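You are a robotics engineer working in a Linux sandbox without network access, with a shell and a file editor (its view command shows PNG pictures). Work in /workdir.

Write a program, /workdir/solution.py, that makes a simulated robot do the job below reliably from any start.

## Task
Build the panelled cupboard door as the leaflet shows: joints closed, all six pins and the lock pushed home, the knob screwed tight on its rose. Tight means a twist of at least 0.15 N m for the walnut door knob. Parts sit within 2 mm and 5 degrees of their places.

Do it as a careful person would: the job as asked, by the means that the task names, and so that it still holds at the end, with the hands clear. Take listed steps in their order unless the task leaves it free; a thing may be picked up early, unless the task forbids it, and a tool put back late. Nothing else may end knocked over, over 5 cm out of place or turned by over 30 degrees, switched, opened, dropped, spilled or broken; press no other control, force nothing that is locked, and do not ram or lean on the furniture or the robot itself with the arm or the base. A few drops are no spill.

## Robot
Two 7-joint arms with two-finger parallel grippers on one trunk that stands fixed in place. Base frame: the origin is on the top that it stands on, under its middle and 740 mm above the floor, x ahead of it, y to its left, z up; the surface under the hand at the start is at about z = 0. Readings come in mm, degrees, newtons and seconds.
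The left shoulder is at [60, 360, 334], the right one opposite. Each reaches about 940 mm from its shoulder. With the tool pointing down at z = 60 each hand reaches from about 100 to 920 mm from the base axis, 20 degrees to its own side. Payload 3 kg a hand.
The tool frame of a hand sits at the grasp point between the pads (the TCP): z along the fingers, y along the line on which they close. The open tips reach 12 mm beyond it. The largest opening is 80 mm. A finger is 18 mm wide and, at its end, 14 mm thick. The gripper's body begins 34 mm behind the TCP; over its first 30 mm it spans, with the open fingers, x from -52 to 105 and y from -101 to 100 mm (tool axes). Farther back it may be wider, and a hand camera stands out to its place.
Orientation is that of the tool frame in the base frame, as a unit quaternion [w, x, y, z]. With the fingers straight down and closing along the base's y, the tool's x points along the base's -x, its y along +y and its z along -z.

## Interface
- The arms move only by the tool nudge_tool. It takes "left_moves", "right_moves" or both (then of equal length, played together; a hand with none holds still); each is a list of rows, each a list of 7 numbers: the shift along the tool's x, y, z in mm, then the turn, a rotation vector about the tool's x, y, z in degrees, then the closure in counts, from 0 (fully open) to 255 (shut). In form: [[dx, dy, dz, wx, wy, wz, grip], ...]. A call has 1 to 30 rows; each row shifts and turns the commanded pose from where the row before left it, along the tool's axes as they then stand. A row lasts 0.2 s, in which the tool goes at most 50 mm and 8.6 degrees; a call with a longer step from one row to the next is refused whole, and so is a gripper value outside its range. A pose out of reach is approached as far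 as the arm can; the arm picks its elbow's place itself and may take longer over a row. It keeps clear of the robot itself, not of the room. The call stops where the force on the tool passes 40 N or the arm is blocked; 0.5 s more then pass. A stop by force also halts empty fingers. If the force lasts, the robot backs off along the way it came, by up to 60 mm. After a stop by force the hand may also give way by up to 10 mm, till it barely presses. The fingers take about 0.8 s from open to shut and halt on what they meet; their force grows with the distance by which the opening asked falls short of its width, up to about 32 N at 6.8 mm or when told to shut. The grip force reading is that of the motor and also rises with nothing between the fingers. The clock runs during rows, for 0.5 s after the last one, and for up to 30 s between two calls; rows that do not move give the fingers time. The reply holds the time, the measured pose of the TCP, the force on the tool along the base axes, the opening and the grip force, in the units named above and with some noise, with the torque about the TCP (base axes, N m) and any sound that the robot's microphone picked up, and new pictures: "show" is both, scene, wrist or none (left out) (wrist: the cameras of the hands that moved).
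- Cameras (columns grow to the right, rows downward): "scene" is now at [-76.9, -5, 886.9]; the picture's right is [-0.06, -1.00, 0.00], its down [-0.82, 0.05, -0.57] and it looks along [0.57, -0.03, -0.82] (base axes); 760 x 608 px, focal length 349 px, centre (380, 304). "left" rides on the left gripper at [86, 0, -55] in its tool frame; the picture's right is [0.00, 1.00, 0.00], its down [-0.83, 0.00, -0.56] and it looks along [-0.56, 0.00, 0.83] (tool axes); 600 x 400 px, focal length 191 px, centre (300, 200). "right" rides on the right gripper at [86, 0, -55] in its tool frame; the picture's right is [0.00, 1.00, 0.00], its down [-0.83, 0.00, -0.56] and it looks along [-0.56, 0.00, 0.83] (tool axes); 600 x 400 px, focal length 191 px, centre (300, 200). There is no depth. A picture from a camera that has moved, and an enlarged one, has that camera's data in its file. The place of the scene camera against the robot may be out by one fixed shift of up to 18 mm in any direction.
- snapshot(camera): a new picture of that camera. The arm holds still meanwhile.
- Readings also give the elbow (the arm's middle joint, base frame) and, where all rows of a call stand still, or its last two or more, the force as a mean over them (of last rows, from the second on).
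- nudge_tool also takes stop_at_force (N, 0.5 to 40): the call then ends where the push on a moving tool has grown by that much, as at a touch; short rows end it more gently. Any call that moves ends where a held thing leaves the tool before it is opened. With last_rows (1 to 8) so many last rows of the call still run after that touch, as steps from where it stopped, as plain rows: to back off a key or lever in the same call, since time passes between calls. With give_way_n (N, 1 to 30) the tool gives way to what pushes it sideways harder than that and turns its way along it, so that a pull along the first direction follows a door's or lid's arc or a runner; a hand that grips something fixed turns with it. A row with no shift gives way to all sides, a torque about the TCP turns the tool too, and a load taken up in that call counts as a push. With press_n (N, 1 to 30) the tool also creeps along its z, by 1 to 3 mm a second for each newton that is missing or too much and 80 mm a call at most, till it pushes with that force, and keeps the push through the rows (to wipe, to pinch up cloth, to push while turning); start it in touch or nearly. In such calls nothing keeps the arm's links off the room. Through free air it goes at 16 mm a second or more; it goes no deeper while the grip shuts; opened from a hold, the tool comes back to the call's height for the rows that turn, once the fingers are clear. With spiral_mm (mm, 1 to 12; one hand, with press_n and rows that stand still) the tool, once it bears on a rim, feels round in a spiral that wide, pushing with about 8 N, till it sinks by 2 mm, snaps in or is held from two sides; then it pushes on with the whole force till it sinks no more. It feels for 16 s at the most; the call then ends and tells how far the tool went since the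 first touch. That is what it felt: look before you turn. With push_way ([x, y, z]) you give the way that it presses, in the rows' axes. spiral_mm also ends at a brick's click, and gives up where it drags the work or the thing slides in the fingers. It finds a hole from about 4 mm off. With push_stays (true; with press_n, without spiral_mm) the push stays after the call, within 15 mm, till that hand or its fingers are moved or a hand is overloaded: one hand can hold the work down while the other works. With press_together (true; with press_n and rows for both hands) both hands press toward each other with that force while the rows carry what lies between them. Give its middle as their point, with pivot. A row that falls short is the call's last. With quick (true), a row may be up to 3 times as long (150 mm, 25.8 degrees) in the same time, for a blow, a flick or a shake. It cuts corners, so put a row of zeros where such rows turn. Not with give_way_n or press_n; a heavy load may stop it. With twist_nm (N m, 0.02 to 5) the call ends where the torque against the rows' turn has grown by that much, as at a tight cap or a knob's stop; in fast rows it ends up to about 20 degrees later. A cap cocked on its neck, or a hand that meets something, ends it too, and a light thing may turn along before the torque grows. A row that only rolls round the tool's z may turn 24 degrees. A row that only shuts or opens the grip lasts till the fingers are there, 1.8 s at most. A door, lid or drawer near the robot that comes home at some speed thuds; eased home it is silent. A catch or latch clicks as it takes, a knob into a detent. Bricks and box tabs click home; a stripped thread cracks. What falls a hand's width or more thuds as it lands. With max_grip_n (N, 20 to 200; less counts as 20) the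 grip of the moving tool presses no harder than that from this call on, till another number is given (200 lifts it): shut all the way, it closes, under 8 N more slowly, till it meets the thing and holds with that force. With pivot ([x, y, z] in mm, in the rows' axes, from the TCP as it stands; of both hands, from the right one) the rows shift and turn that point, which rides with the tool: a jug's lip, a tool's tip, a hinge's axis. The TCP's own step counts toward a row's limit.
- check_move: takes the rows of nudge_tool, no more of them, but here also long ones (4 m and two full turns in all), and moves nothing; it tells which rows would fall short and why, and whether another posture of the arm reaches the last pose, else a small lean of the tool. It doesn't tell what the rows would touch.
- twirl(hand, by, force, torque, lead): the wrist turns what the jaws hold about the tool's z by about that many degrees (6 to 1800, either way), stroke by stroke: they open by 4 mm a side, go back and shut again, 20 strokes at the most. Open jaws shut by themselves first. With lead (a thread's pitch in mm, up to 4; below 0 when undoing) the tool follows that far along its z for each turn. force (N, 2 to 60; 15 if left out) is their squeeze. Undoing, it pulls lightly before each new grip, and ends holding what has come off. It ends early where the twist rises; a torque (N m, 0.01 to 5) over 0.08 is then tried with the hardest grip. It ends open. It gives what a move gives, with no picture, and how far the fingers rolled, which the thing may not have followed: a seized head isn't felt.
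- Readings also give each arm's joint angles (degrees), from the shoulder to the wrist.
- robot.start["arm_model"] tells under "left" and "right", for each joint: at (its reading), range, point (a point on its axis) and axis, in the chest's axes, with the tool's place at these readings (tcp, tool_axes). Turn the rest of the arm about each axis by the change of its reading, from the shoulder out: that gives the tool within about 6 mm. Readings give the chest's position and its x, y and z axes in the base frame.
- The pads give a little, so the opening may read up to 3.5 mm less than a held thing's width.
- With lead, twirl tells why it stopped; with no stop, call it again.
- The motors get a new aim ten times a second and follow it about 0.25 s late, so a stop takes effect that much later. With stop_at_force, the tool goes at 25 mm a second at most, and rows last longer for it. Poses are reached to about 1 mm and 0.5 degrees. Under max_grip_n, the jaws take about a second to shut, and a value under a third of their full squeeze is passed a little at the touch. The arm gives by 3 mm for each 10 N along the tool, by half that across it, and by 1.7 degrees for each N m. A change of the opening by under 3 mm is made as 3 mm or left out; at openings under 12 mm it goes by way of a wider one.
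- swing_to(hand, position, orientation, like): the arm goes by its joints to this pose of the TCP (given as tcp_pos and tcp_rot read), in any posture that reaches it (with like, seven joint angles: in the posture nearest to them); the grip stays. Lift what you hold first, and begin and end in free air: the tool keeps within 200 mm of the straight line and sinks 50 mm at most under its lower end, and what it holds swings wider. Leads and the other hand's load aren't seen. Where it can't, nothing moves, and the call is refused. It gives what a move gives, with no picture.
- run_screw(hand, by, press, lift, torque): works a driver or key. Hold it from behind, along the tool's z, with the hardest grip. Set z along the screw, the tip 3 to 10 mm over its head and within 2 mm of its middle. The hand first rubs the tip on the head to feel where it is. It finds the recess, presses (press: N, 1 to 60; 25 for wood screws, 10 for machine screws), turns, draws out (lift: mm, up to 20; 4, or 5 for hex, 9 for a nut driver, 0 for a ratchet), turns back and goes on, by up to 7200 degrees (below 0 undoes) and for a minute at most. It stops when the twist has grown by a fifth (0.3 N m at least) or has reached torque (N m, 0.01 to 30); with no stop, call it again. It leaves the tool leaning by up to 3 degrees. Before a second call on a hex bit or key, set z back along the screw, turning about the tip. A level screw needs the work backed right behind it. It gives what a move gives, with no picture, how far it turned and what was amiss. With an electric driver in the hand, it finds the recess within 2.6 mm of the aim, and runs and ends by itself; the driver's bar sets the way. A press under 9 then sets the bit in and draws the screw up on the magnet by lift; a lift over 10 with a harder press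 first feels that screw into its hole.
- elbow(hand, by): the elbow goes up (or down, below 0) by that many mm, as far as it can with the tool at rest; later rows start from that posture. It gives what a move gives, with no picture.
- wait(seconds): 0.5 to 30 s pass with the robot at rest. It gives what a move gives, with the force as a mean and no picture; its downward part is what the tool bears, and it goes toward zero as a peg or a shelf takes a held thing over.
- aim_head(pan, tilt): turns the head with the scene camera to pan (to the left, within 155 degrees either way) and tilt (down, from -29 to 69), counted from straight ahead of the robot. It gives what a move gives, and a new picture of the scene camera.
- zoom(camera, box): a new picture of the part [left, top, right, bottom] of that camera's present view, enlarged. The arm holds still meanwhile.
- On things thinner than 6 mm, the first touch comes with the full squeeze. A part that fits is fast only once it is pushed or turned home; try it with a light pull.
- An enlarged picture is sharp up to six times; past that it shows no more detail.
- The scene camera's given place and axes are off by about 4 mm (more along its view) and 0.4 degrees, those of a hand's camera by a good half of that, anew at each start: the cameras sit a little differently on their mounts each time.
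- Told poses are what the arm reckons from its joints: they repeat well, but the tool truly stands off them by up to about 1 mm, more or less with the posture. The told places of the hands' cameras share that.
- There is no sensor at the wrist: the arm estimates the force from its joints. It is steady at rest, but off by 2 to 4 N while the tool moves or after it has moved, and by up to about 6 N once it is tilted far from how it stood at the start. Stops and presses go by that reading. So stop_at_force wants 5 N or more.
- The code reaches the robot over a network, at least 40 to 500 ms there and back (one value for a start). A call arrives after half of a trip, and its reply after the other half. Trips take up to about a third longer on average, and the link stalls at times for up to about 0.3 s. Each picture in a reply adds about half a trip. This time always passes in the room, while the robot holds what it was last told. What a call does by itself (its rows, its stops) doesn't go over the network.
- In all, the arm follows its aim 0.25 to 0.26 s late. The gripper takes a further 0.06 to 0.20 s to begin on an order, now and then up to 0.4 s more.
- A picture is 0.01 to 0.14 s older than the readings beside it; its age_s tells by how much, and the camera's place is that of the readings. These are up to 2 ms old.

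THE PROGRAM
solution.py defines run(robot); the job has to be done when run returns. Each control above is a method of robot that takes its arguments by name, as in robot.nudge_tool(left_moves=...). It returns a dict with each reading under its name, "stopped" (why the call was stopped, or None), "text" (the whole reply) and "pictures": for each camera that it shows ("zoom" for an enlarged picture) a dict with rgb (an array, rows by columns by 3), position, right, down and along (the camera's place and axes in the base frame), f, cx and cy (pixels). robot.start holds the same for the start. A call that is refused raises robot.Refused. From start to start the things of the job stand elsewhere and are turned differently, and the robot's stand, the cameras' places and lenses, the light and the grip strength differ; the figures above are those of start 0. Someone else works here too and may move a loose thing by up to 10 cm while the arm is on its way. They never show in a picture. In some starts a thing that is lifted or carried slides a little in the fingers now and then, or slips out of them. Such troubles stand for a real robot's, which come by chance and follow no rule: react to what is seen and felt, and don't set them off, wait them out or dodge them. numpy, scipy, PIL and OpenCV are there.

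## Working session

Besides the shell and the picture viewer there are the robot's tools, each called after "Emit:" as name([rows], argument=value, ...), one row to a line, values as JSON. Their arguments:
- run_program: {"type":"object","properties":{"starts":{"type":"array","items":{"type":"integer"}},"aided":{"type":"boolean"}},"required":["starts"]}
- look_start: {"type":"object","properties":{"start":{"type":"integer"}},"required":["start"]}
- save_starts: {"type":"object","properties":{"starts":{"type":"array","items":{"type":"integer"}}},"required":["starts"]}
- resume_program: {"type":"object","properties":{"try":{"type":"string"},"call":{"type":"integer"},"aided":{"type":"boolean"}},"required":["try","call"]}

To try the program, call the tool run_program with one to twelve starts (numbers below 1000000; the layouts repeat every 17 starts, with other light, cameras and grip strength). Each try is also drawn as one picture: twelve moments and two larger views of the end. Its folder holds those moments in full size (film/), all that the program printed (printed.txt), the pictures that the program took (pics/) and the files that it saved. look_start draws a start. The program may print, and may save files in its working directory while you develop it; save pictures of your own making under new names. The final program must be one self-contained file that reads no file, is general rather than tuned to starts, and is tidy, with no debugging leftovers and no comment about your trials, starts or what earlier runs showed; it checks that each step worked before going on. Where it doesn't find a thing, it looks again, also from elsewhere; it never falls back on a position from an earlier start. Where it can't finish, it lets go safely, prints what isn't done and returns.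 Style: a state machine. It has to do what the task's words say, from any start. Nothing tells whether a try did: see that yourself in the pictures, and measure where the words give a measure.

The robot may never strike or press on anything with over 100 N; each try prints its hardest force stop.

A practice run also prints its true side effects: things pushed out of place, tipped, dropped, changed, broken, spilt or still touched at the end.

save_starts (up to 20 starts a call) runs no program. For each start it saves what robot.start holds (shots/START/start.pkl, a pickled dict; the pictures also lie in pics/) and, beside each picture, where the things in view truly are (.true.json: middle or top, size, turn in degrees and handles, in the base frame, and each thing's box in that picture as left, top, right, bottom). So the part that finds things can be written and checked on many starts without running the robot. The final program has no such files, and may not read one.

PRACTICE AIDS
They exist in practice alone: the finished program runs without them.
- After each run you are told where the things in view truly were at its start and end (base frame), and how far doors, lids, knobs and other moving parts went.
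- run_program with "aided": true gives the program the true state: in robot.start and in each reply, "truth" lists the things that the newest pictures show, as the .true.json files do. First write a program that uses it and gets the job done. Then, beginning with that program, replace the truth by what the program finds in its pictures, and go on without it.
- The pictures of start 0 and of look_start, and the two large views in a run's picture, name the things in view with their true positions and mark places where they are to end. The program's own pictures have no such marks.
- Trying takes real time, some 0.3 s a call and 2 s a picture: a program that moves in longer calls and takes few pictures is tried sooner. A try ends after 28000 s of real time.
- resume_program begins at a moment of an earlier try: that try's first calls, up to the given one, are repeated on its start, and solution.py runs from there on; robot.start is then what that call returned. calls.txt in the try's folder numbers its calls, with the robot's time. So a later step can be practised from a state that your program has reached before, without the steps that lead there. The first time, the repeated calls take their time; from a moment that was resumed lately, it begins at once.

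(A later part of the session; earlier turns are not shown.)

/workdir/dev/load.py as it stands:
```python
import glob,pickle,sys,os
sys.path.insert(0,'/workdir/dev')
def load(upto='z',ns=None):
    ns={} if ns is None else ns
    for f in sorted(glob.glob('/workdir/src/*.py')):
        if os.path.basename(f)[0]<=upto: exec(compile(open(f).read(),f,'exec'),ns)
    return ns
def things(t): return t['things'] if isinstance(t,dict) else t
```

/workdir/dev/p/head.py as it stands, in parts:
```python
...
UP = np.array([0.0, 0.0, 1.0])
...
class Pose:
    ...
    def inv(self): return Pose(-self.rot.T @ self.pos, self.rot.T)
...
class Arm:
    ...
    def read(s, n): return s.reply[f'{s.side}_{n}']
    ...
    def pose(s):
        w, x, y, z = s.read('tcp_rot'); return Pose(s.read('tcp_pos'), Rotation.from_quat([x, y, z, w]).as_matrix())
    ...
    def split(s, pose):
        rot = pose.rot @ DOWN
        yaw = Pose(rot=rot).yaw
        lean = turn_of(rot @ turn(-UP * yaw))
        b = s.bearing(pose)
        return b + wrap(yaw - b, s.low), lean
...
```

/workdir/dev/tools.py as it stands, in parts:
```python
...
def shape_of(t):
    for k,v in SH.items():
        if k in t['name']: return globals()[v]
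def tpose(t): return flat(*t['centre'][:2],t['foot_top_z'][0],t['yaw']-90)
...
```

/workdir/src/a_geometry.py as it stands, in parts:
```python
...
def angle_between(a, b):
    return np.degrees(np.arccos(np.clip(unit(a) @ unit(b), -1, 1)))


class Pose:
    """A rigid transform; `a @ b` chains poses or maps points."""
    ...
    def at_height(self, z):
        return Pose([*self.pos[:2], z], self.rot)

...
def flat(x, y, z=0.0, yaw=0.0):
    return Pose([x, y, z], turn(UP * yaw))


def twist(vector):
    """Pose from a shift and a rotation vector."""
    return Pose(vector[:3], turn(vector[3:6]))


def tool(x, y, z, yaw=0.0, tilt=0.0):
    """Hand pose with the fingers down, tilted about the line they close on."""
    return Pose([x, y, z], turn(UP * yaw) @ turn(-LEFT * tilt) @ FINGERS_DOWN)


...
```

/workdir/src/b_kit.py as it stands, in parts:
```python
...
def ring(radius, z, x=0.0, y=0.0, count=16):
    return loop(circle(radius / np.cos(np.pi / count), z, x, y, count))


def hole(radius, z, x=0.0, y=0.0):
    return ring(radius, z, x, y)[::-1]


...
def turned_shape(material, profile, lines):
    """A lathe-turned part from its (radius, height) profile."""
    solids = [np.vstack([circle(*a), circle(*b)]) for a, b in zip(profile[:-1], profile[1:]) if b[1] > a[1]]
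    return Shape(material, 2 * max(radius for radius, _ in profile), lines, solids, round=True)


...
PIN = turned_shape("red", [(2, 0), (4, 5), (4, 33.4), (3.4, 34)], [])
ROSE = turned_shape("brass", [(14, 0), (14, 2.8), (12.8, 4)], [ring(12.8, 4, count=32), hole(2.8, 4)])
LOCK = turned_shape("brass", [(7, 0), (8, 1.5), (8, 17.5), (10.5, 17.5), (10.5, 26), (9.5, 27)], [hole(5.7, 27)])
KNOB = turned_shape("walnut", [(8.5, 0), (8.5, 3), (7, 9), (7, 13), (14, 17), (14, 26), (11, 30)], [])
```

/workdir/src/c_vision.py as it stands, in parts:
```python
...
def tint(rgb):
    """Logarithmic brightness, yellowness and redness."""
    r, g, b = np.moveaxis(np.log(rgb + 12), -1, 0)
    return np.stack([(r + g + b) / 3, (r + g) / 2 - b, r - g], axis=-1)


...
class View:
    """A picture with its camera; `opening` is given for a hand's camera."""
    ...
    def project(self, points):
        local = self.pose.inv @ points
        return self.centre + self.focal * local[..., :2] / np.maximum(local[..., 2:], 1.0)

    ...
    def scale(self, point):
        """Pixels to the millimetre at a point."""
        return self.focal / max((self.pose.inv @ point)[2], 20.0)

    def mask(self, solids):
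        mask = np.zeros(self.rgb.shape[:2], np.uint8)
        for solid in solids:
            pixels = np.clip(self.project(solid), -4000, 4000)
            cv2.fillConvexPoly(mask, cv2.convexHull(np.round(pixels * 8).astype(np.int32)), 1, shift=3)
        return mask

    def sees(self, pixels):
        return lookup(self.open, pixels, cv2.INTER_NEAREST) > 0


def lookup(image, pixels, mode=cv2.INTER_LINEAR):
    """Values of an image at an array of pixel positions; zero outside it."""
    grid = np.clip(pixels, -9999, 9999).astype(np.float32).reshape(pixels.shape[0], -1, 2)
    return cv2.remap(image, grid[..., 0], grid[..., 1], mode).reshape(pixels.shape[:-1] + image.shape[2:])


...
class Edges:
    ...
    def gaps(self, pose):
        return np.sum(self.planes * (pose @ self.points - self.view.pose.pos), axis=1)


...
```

View /workdir/tmp/a.png

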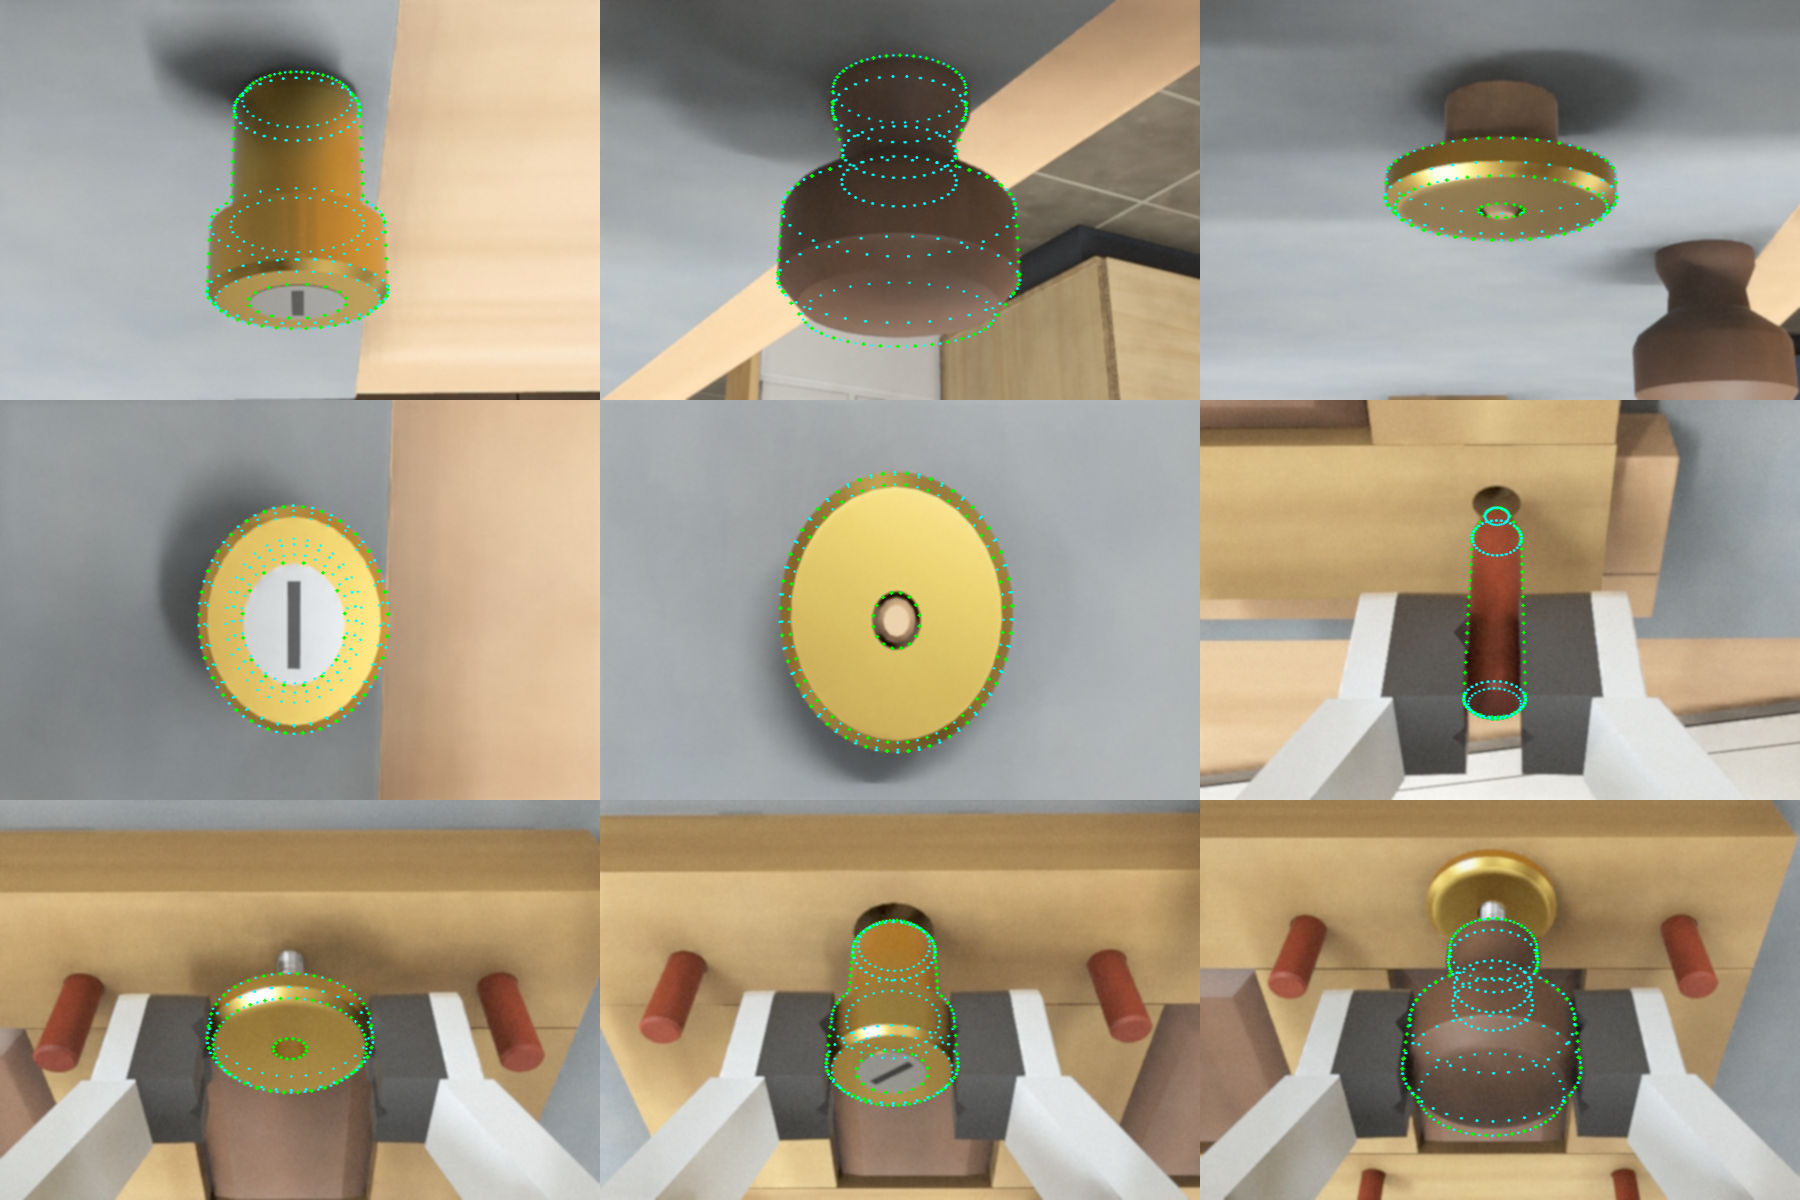

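```bash
cd /workdir && cat > dev/t3.py <<'EOF'
from tools import *
from scipy.optimize import minimize
C={k:Pose(*v) for k,v in pickle.load(open('tmp/corr.pkl','rb')).items()}
C['005_start13','left']=twist(np.array([0.64,0.34,-5.62,-0.23,-0.03,0.07]))
def gather(name,gz):
    out=[]
    for run in('005_start13','011_start22','011_start25','011_start31'):
        for p in pickle.load(open(f'runs/{run}/pics.pkl','rb')):
            key=name.split()[-1]
            if not p['name'].startswith(key) or not any(k in p['name'] for k in('side','above','hover','held')) or p['name']=='pin hover': continue
            v=View(p['pic'],C[run,'left'],p.get('w',80))
            if 'held' in p['name']: out.append((v,v.told@CAMERA_MOUNT.inv@tool(0,0,gz).inv,(2,2,2,.5,.5,.01),p['name']))
            else:
                t=[t for t in things(p['truth']) if name in t['name']]
                if t: out.append((v,tpose(t[0]),(2,2,.15,.05,.05,.01),p['name']))
    return out
def run(name,gz,make,x0):
    D=gather(name,gz); s=make(np.array(x0))
    D=[(v,fit([v],s,T,sp).pose if 'held' in n else fit([v],s,T,sp).pose.at_height(T.pos[2]),sp,n,T) for v,T,sp,n in D]
    def cost(x,show=False):
        s=make(x); c=[]
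        for v,T,sp,n,T0 in D:
            f=fit([v],s,T,sp,reaches=(.9,)); e=f.edges[0]; g=e.gaps(f.pose)
            c.append(np.average(np.minimum(np.abs(g),.5),weights=e.strength))
            if show: print('  ',n,np.round(f.pose.pos-T0.pos,2) if 'held' not in n else np.round((CAMERA_MOUNT@v.told.inv@f.pose).pos,2),round(c[-1],3),round(f.support,2))
        return np.mean(c)
    x0=np.array(x0,float); print(name,cost(x0))
    r=minimize(cost,x0,method='Nelder-Mead',options=dict(maxfev=260,initial_simplex=np.vstack([x0,x0+.4*np.eye(len(x0))])))
    print(np.round(r.x,2),cost(r.x,True))
run('door knob',26,lambda x:turned_shape('walnut',[(x[0],0),(x[0],x[1]),(x[2],x[3]),(x[2],13),(x[4],x[5]),(x[4],x[6]),(x[7],x[8])],[]),[8.5,3,7,9,14,17,24.5,11,29])
run('lock',28,lambda x:turned_shape('brass',[(x[0],0),(x[1],1.5),(x[1],x[2]),(x[3],x[2]),(x[3],x[4]-1),(x[3]-1,x[4])],[hole(x[5],x[4])]),[7,8,17.5,10.5,27,5.7])
run('rose',10,lambda x:turned_shape('brass',[(x[0],0),(x[0],x[1]),(x[2],4)],[ring(x[2],4,count=32),hole(x[3],4)]),[14,2.8,12.8,2.8])
EOF
time python3 dev/t3.py
```

```text
door knob 0.2005481450435455
   knob side [-0.2   0.05  0.02] 0.151 0.9
   knob above [-0.05 -0.41  0.01] 0.078 0.96
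   knob hover [-0.13  0.1  -0.  ] 0.049 0.98
   knob held [ 1.06 -0.43 24.46] 0.109 0.97
   knob hover [ 1.04 -0.58 -0.01] 0.047 1.0
   knob held [ 2.12  0.07 24.49] 0.135 0.93
   knob hover [-1.38 -0.25  0.  ] 0.038 1.0
   knob held [-0.7   0.13 24.47] 0.11 0.92
[ 8.95  3.18  6.75  9.02 13.98 16.85 25.11 10.93 28.49] 0.0894569485729962
lock 0.14062342476483683
   lock side [ 0.25 -0.68  0.  ] 0.071 0.99
   lock above [-0.32 -0.62 -0.  ] 0.084 0.88
   lock hover [ 0.45  0.3  -0.01] 0.145 0.89
   lock held [ 1.17 -0.54 27.28] 0.079 1.0
   lock hover [ 1.39 -0.69 -0.02] 0.181 0.81
   lock held [ 1.69  0.2  26.77] 0.087 1.0
   lock hover [-1.39 -0.22 -0.01] 0.144 0.79
   lock held [-1.66  0.56 26.89] 0.13 0.97
[ 7.17  8.03 18.1  10.53 27.14  5.54] 0.11511459830638707
rose 0.15612993092756142
   rose side [-0.14 -0.22  0.01] 0.043 1.0
   rose above [-0.3  -0.12 -0.  ] 0.018 1.0
   rose hover [-0.21  0.27 -0.01] 0.157 0.87
   rose held [ 0.12 -0.47  9.4 ] 0.08 0.98
   rose hover [ 0.07 -0.69 -0.01] 0.159 0.88
   rose held [0.71 0.14 9.04] 0.078 0.96
   rose hover [-1.37 -0.44 -0.01] 0.162 0.84
   rose held [-1.02  0.19  8.07] 0.091 0.97
[14.06  2.85 12.57  2.91] 0.09842647849441875
real	0m11.772s
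user	0m11.757s
sys	0m0.143s
```

```bash
cd /workdir && python3 - <<'EOF'
s=open('src/b_kit.py').read()
s=s.replace('''[(14, 0), (14, 2.8), (12.8, 4)], [ring(12.8, 4, count=32), hole(2.8, 4)]''','''[(14, 0), (14, 2.8), (12.65, 4)], [ring(12.65, 4, count=32), hole(2.85, 4)]''')
s=s.replace('''[(7, 0), (8, 1.5), (8, 17.5), (10.5, 17.5), (10.5, 26), (9.5, 27)], [hole(5.7, 27)]''','''[(7.1, 0), (8, 1.5), (8, 18), (10.5, 18), (10.5, 26), (9.5, 27)], [hole(5.55, 27)]''')
s=s.replace('''[(8.5, 0), (8.5, 3), (7, 9), (7, 13), (14, 17), (14, 26), (11, 30)]''','''[(9, 0), (9, 3), (6.8, 9), (6.8, 13), (14, 17), (14, 25), (11, 28.5), (4, 29.5)]''')
open('src/b_kit.py','w').write(s)
EOF
cat > dev/t4.py <<'EOF'
from tools import *
import json
import matplotlib; matplotlib.use('Agg')
import matplotlib.pyplot as plt
EOF
python3 dev/t4.py 2>&1 | tail -1
cat > dev/t4.py <<'EOF'
from tools import *
C={k:Pose(*v) for k,v in pickle.load(open('tmp/corr.pkl','rb')).items()}
import collections
S=collections.defaultdict(list)
for run in('011_start22','011_start25','011_start31','010_start17','010_start34'):
  for h in('left','right'):
    R=collections.defaultdict(list)
    for p in pickle.load(open(f'runs/{run}/pics.pkl','rb')):
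        if p['hand']!=h or 'hover' not in p['name'] and 'lost' not in p['name']: continue
        v=View(p['pic'],C[run,h] if run[:3]=='011' or h=='right' else Pose(),p['w']); t=tint(v.rgb)
        g=(t[...,1]<.12)&(v.open>0)&(t[...,0]>4.2)
        board=np.median(t[g],axis=0); R['board'].append(board[None])
        for th in things(p['truth']):
            s=shape_of(th)
            if s is None or th['tilt']: continue
            T=tpose(th)
            if v.scale(T.pos)<.8 or angle_between(v.pose.pos-T.pos,UP)>55: continue
            f=fit([v],s,T,(3,3,.5,.1,.1,1 if not s.round else .01))
            if f.support<.8: continue
            m=cv2.erode(v.mask([f.pose@x for x in s.solids]),np.ones((3,3)))&v.open
            if m.sum()>30: R[th['name'].split()[-1] if s.round else s.material].append(t[m>0][::max(1,m.sum()//500)])
    print(run,h,'board',np.round(np.vstack(R['board']).min(0),2),np.round(np.vstack(R['board']).max(0),2))
    for k,a in R.items():
        if k!='board':
            a=np.vstack(a); print('    ',k.ljust(7),*[np.round(np.percentile(a[:,c],[5,50,95]),2) for c in range(3)])
print('scene: board / table')
for n in range(17):
    s=pickle.load(open(f'shots/{n}/start.pkl','rb')); import json
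    b=[t for t in json.load(open(f'shots/{n}/pics/000_scene.true.json'))['things'] if 'board' in t['name'] or 'hanging' in t['name']][0]
    D=tpose(b).at_height(0)@flat(-111 if 'board' in b['name'] else 0,0)
    out=[]
    for cam in('scene','left','right'):
        v=View(s['pictures'][cam],Pose()); t=tint(v.rgb)
        g=np.array([[x,y,9] for x in range(40,260,20) for y in range(-380,380,20)],float); uv=v.project(D@g); a=lookup(t,uv[v.sees(uv)])
        out.append(np.round(np.median(a,0),2))
    g=np.array([[x,y,0] for x in range(-50,200,20) for y in(-520,-480,480,520)],float); v=View(s['pictures']['scene'],Pose())
    print(n,*out,np.round(np.median(lookup(tint(v.rgb),v.project(D@g)),0),2))
EOF
python3 dev/t4.py
```

```text
ModuleNotFoundError: No module named 'matplotlib'
011_start22 left board [4.94 0.08 0.01] [5.09 0.09 0.01]
     walnut  [4.35 4.66 4.86] [0.35 0.45 0.55] [0.23 0.32 0.38]
     oak     [4.26 5.03 5.1 ] [0.54 0.63 0.79] [0.23 0.25 0.37]
     rose    [4.35 4.92 5.34] [0.59 0.97 1.08] [0.07 0.25 0.31]
     barrel  [4.26 5.11 5.54] [0.08 0.95 1.32] [0.02 0.21 0.55]
     knob    [3.96 4.44 4.62] [0.43 0.49 0.58] [0.3  0.35 0.41]
011_start22 right board [ 4.81  0.02 -0.02] [ 5.05  0.02 -0.01]
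     oak     [3.99 4.91 5.22] [0.42 0.59 0.68] [0.16 0.24 0.32]
011_start25 left board [ 4.98 -0.05 -0.06] [ 5.28 -0.04 -0.05]
     walnut  [4.45 4.78 5.02] [0.2  0.29 0.4 ] [0.17 0.23 0.3 ]
     oak     [4.42 5.18 5.24] [0.4  0.47 0.62] [0.15 0.17 0.28]
     rose    [4.46 5.02 5.28] [0.56 0.82 0.93] [0.11 0.16 0.24]
     knob    [3.79 4.59 4.82] [0.24 0.35 0.43] [0.2  0.27 0.32]
     barrel  [3.89 4.16 5.33] [-0.02  0.63  0.84] [-0.03  0.15  0.21]
011_start25 right board [ 4.94 -0.01 -0.02] [ 5.2   0.01 -0.01]
     oak     [4.05 5.14 5.39] [0.36 0.52 0.65] [0.12 0.22 0.3 ]
011_start31 left board [ 4.87 -0.04 -0.06] [ 5.08 -0.04 -0.06]
     walnut  [4.32 4.67 4.85] [0.21 0.29 0.4 ] [0.17 0.23 0.3 ]
     barrel  [3.68 3.99 4.38] [0.31 0.77 0.85] [0.07 0.19 0.21]
     knob    [3.5  4.02 4.81] [0.16 0.3  0.4 ] [0.12 0.23 0.3 ]
     rose    [4.17 4.82 5.24] [0.62 0.89 0.97] [0.13 0.2  0.26]
011_start31 right board [ 4.92 -0.05 -0.07] [ 5.15 -0.05 -0.07]
     oak     [4.32 4.95 5.29] [0.38 0.52 0.6 ] [0.13 0.2  0.25]
010_start17 left board [ 4.82  0.04 -0.01] [ 5.11  0.05 -0.01]
     oak     [4.14 5.07 5.16] [0.48 0.57 0.8 ] [0.2  0.23 0.37]
     knob    [3.51 3.86 4.73] [0.22 0.36 0.47] [0.14 0.27 0.33]
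     rose    [4.23 4.9  5.17] [0.67 0.95 1.04] [0.18 0.22 0.29]
     barrel  [4.14 4.89 5.34] [0.05 0.92 1.29] [0.02 0.22 0.52]
010_start17 right board [ 4.86 -0.06 -0.09] [ 5.07 -0.06 -0.08]
     oak     [4.08 4.91 5.18] [0.35 0.48 0.59] [0.1  0.17 0.24]
010_start34 left board [ 4.85 -0.12 -0.07] [ 5.05 -0.11 -0.06]
     rose    [4.19 4.82 5.09] [0.5  0.79 0.86] [0.14 0.2  0.23]
010_start34 right board [ 4.8  -0.09 -0.05] [ 5.09 -0.08 -0.05]
     oak     [4.21 4.83 5.14] [0.31 0.47 0.56] [0.15 0.22 0.28]
scene: board / table
0 [ 4.86 -0.06 -0.07] [ 5.17 -0.06 -0.07] [ 5.05 -0.03 -0.05] [4.97 0.38 0.21]
1 [ 4.88 -0.05 -0.06] [ 5.17 -0.03 -0.05] [ 4.95 -0.04 -0.05] [5.05 0.39 0.21]
2 [ 4.92 -0.17 -0.07] [ 5.05 -0.18 -0.13] [ 5.19 -0.18 -0.11] [5.12 0.26 0.21]
3 [ 4.8  -0.02 -0.05] [ 5.17 -0.05 -0.04] [ 5.13 -0.06 -0.05] [5.02 0.41 0.22]
4 [ 4.86  0.01 -0.01] [ 5.06 -0.03 -0.03] [ 5.07  0.01 -0.03] [5.01 0.45 0.26]
5 [ 4.85 -0.07 -0.08] [ 5.03 -0.1  -0.09] [ 5.09 -0.12 -0.11] [5.04 0.37 0.2 ]
6 [ 4.87 -0.04 -0.05] [ 5.02 -0.01 -0.02] [ 5.06 -0.01 -0.02] [5.01 0.41 0.23]
7 [ 4.78  0.01 -0.01] [ 4.92 -0.03 -0.06] [ 5.03 -0.04 -0.01] [4.93 0.47 0.27]
8 [ 4.84  0.02 -0.03] [ 5.05 -0.02 -0.06] [ 5.07 -0.01 -0.06] [4.99 0.46 0.24]
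9 [4.93 0.08 0.02] [4.88 0.07 0.  ] [ 5.2   0.03 -0.01] [5.2  0.22 0.13]
10 [ 4.75 -0.02 -0.02] [ 5.05 -0.04 -0.03] [ 5.06 -0.06 -0.06] [4.98 0.41 0.24]
11 [ 4.83  0.02 -0.04] [ 4.96  0.01 -0.04] [ 5.1  -0.   -0.06] [4.97 0.48 0.24]
12 [ 4.92 -0.06 -0.06] [ 5.16 -0.05 -0.05] [ 5.15 -0.05 -0.07] [5.15 0.37 0.22]
13 [ 4.89 -0.03 -0.05] [ 5.01 -0.04 -0.04] [ 5.11 -0.03 -0.03] [5.05 0.4  0.22]
14 [ 4.7   0.03 -0.01] [5.11 0.06 0.03] [ 5.12  0.01 -0.03] [4.88 0.47 0.27]
15 [4.84 0.08 0.03] [5.01 0.05 0.02] [ 5.01  0.01 -0.02] [5.09 0.5  0.28]
16 [ 4.71 -0.   -0.02] [ 5.09 -0.04 -0.05] [ 5.16 -0.02 -0.03] [4.96 0.44 0.26]
```

```bash
cd /workdir && ls && ls src dev dev/p runs && cat src/a_geometry.py src/b_kit.py
```

```text
dev
pics
runs
shots
solution.py
src
start0
tmp
dev:
base0.py
base1.py
cal0.py
load.py
p
rect.py
sheet.py
sheet2.py
t1.py
t2.py
t3.py
t4.py
tools.py

dev/p:
head.py
probe1.py
probe2.py

runs:
002_start0
003_start0
004_start0
005_start13
006_start13
007_start0
008_start0
009_start0
010_start17
010_start34
011_start22
011_start25
011_start31
011_start51
012_start22
013_start22

src:
a_geometry.py
b_kit.py
c_vision.py
import itertools
from dataclasses import dataclass, field

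import cv2
import numpy as np
from scipy.optimize import least_squares
from scipy.spatial.transform import Rotation

# ---------------------------------------------------------------------------
# Geometry (millimetres and degrees)
# ---------------------------------------------------------------------------

AHEAD, LEFT, UP = np.eye(3)
FINGERS_DOWN = np.diag([-1.0, 1.0, -1.0])


def turn(vector):
    """Rotation matrix of a rotation vector."""
    return Rotation.from_rotvec(np.array(vector, float), degrees=True).as_matrix()


def turn_of(rot):
    """Rotation vector of a rotation matrix."""
    return Rotation.from_matrix(rot).as_rotvec(degrees=True)


def wrap(angle, low=-180.0):
    return (angle - low) % 360.0 + low


def length(vectors):
    return np.linalg.norm(vectors, axis=-1)


def unit(vectors):
    return vectors / (length(vectors)[..., None] + 1e-12)


def angle_between(a, b):
    return np.degrees(np.arccos(np.clip(unit(a) @ unit(b), -1, 1)))


class Pose:
    """A rigid transform; `a @ b` chains poses or maps points."""

    def __init__(self, pos=(0, 0, 0), rot=None):
        self.pos = np.array(pos, float)
        self.rot = np.eye(3) if rot is None else rot

    def __matmul__(self, other):
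        if isinstance(other, Pose):
            return Pose(self.pos + self.rot @ other.pos, self.rot @ other.rot)
        return self.pos + np.asarray(other, float) @ self.rot.T

    @property
    def inv(self):
        return Pose(-self.rot.T @ self.pos, self.rot.T)

    @property
    def axis(self):
        return self.rot[:, 2]

    @property
    def yaw(self):
        r = self.rot
        return np.degrees(np.arctan2(r[1, 0] - r[0, 1], r[0, 0] + r[1, 1]))

    @property
    def tilt(self):
        return angle_between(self.axis, UP)

    def moved(self, shift):
        return Pose(self.pos + shift, self.rot)

    def at_height(self, z):
        return Pose([*self.pos[:2], z], self.rot)

    def levelled(self, z):
        return flat(*self.pos[:2], z, self.yaw)


def flat(x, y, z=0.0, yaw=0.0):
    return Pose([x, y, z], turn(UP * yaw))


def twist(vector):
    """Pose from a shift and a rotation vector."""
    return Pose(vector[:3], turn(vector[3:6]))


def tool(x, y, z, yaw=0.0, tilt=0.0):
    """Hand pose with the fingers down, tilted about the line they close on."""
    return Pose([x, y, z], turn(UP * yaw) @ turn(-LEFT * tilt) @ FINGERS_DOWN)


def box(xs, ys, zs):
    return np.array(list(itertools.product(xs, ys, zs)), float)


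def rectangle(xs, ys, z):
    return np.array([[xs[0], ys[0], z], [xs[1], ys[0], z], [xs[1], ys[1], z], [xs[0], ys[1], z]], float)


def circle(radius, z, x=0.0, y=0.0, count=32):
    a = np.arange(count) * 2 * np.pi / count
    return np.stack([x + radius * np.cos(a), y + radius * np.sin(a), np.full(count, float(z))], axis=1)


def span(half):
    return (-half, half)


# ---------------------------------------------------------------------------
# The kit. A part's frame has its origin under its middle; in the finished door
# its axes are the door's: x from the hanging to the closing stile, y along them.
# ---------------------------------------------------------------------------

BOARD_Z = 9.0
WOOD = 20.0
DOOR_Z = BOARD_Z + WOOD
JOINT_YS = (-89.0, -5.0, 84.0)
CLOSING_X = 124.0
STUD = (3.0, -47.0)
LOCK_HOLE = (3.0, 40.0)


@dataclass(eq=False)
class Shape:
    """What a part looks like (lines, solids) and takes up (solids)."""
    material: str
    width: float
    lines: list
    solids: list
    round: bool = False

    def __post_init__(self):
        self.corners = np.vstack(self.solids)
        self.height = self.corners[:, 2].max()
        self.middle = np.array([0, 0, self.height / 2])
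        self.size = length(self.corners - self.middle).max()
        points, tangents = [], []
        for line in self.lines:
            for a, b in zip(line[:-1], line[1:]):
                count = max(1, int(length(b - a) / 3))
                points += [a + (b - a) * (i + 0.5) / count for i in range(count)]
                tangents += [unit(b - a)] * count
        self.points, self.tangents = np.reshape(points, (-1, 3)), np.reshape(tangents, (-1, 3))


def loop(points):
    """Closed line; lines run with the face that they bound on their left."""
    return np.vstack([points, points[:1]])


def ring(radius, z, x=0.0, y=0.0, count=16):
    return loop(circle(radius / np.cos(np.pi / count), z, x, y, count))


def hole(radius, z, x=0.0, y=0.0):
    return ring(radius, z, x, y)[::-1]


def rail_shape(width):
    w, t = width / 2, width / 2 - 7
    half = [np.array(line, float) for line in (
        [[-43, -t - 1, WOOD], [-43, -w, WOOD], [43, -w, WOOD], [43, -t - 1, WOOD]],
        [[49, -t, 14], [67, -t, 14]], [[69, 2 - t, 12], [69, t - 2, 12]], [[67, t, 14], [49, t, 14]],
        hole(4.1, 14, 56))]
    lines = half + [line * [-1, -1, 1] for line in half]
    return Shape("oak", width, lines, [box(span(43), span(w), (0, WOOD)), box(span(69), span(t), (6, 14))])


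def stile_shape(hole_x, extra_lines=(), extra_solids=()):
    lines = [loop(rectangle(span(19), span(109), WOOD))] + [hole(4.1, WOOD, hole_x, y) for y in JOINT_YS]
    return Shape("oak", 38, lines + list(extra_lines), [box(span(19), span(109), (0, WOOD)), *extra_solids])


def turned_shape(material, profile, lines):
    """A lathe-turned part from its (radius, height) profile."""
    solids = [np.vstack([circle(*a), circle(*b)]) for a, b in zip(profile[:-1], profile[1:]) if b[1] > a[1]]
    return Shape(material, 2 * max(radius for radius, _ in profile), lines, solids, round=True)


HANGING = stile_shape(6)
CLOSING = stile_shape(-6, [hole(8.1, WOOD, *LOCK_HOLE)], [box(STUD[0] + np.array(span(2.5)), STUD[1] + np.array(span(2.5)), (WOOD, 32))])
TOP_RAIL, NARROW_RAIL, WIDE_RAIL = rail_shape(40), rail_shape(32), rail_shape(50)
PANEL = Shape("walnut", 59, [loop(rectangle(span(48.5), span(29.5), 12))],
              [box(span(48.5), span(29.5), (7, 13)), box(span(41), span(22), (0, WOOD))])
PIN = turned_shape("red", [(2, 0), (4, 5), (4, 33.4), (3.4, 34)], [])
ROSE = turned_shape("brass", [(14, 0), (14, 2.8), (12.65, 4)], [ring(12.65, 4, count=32), hole(2.85, 4)])
LOCK = turned_shape("brass", [(7.1, 0), (8, 1.5), (8, 18), (10.5, 18), (10.5, 26), (9.5, 27)], [hole(5.55, 27)])
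KNOB = turned_shape("walnut", [(9, 0), (9, 3), (6.8, 9), (6.8, 13), (14, 17), (14, 25), (11, 28.5), (4, 29.5)], [])
```

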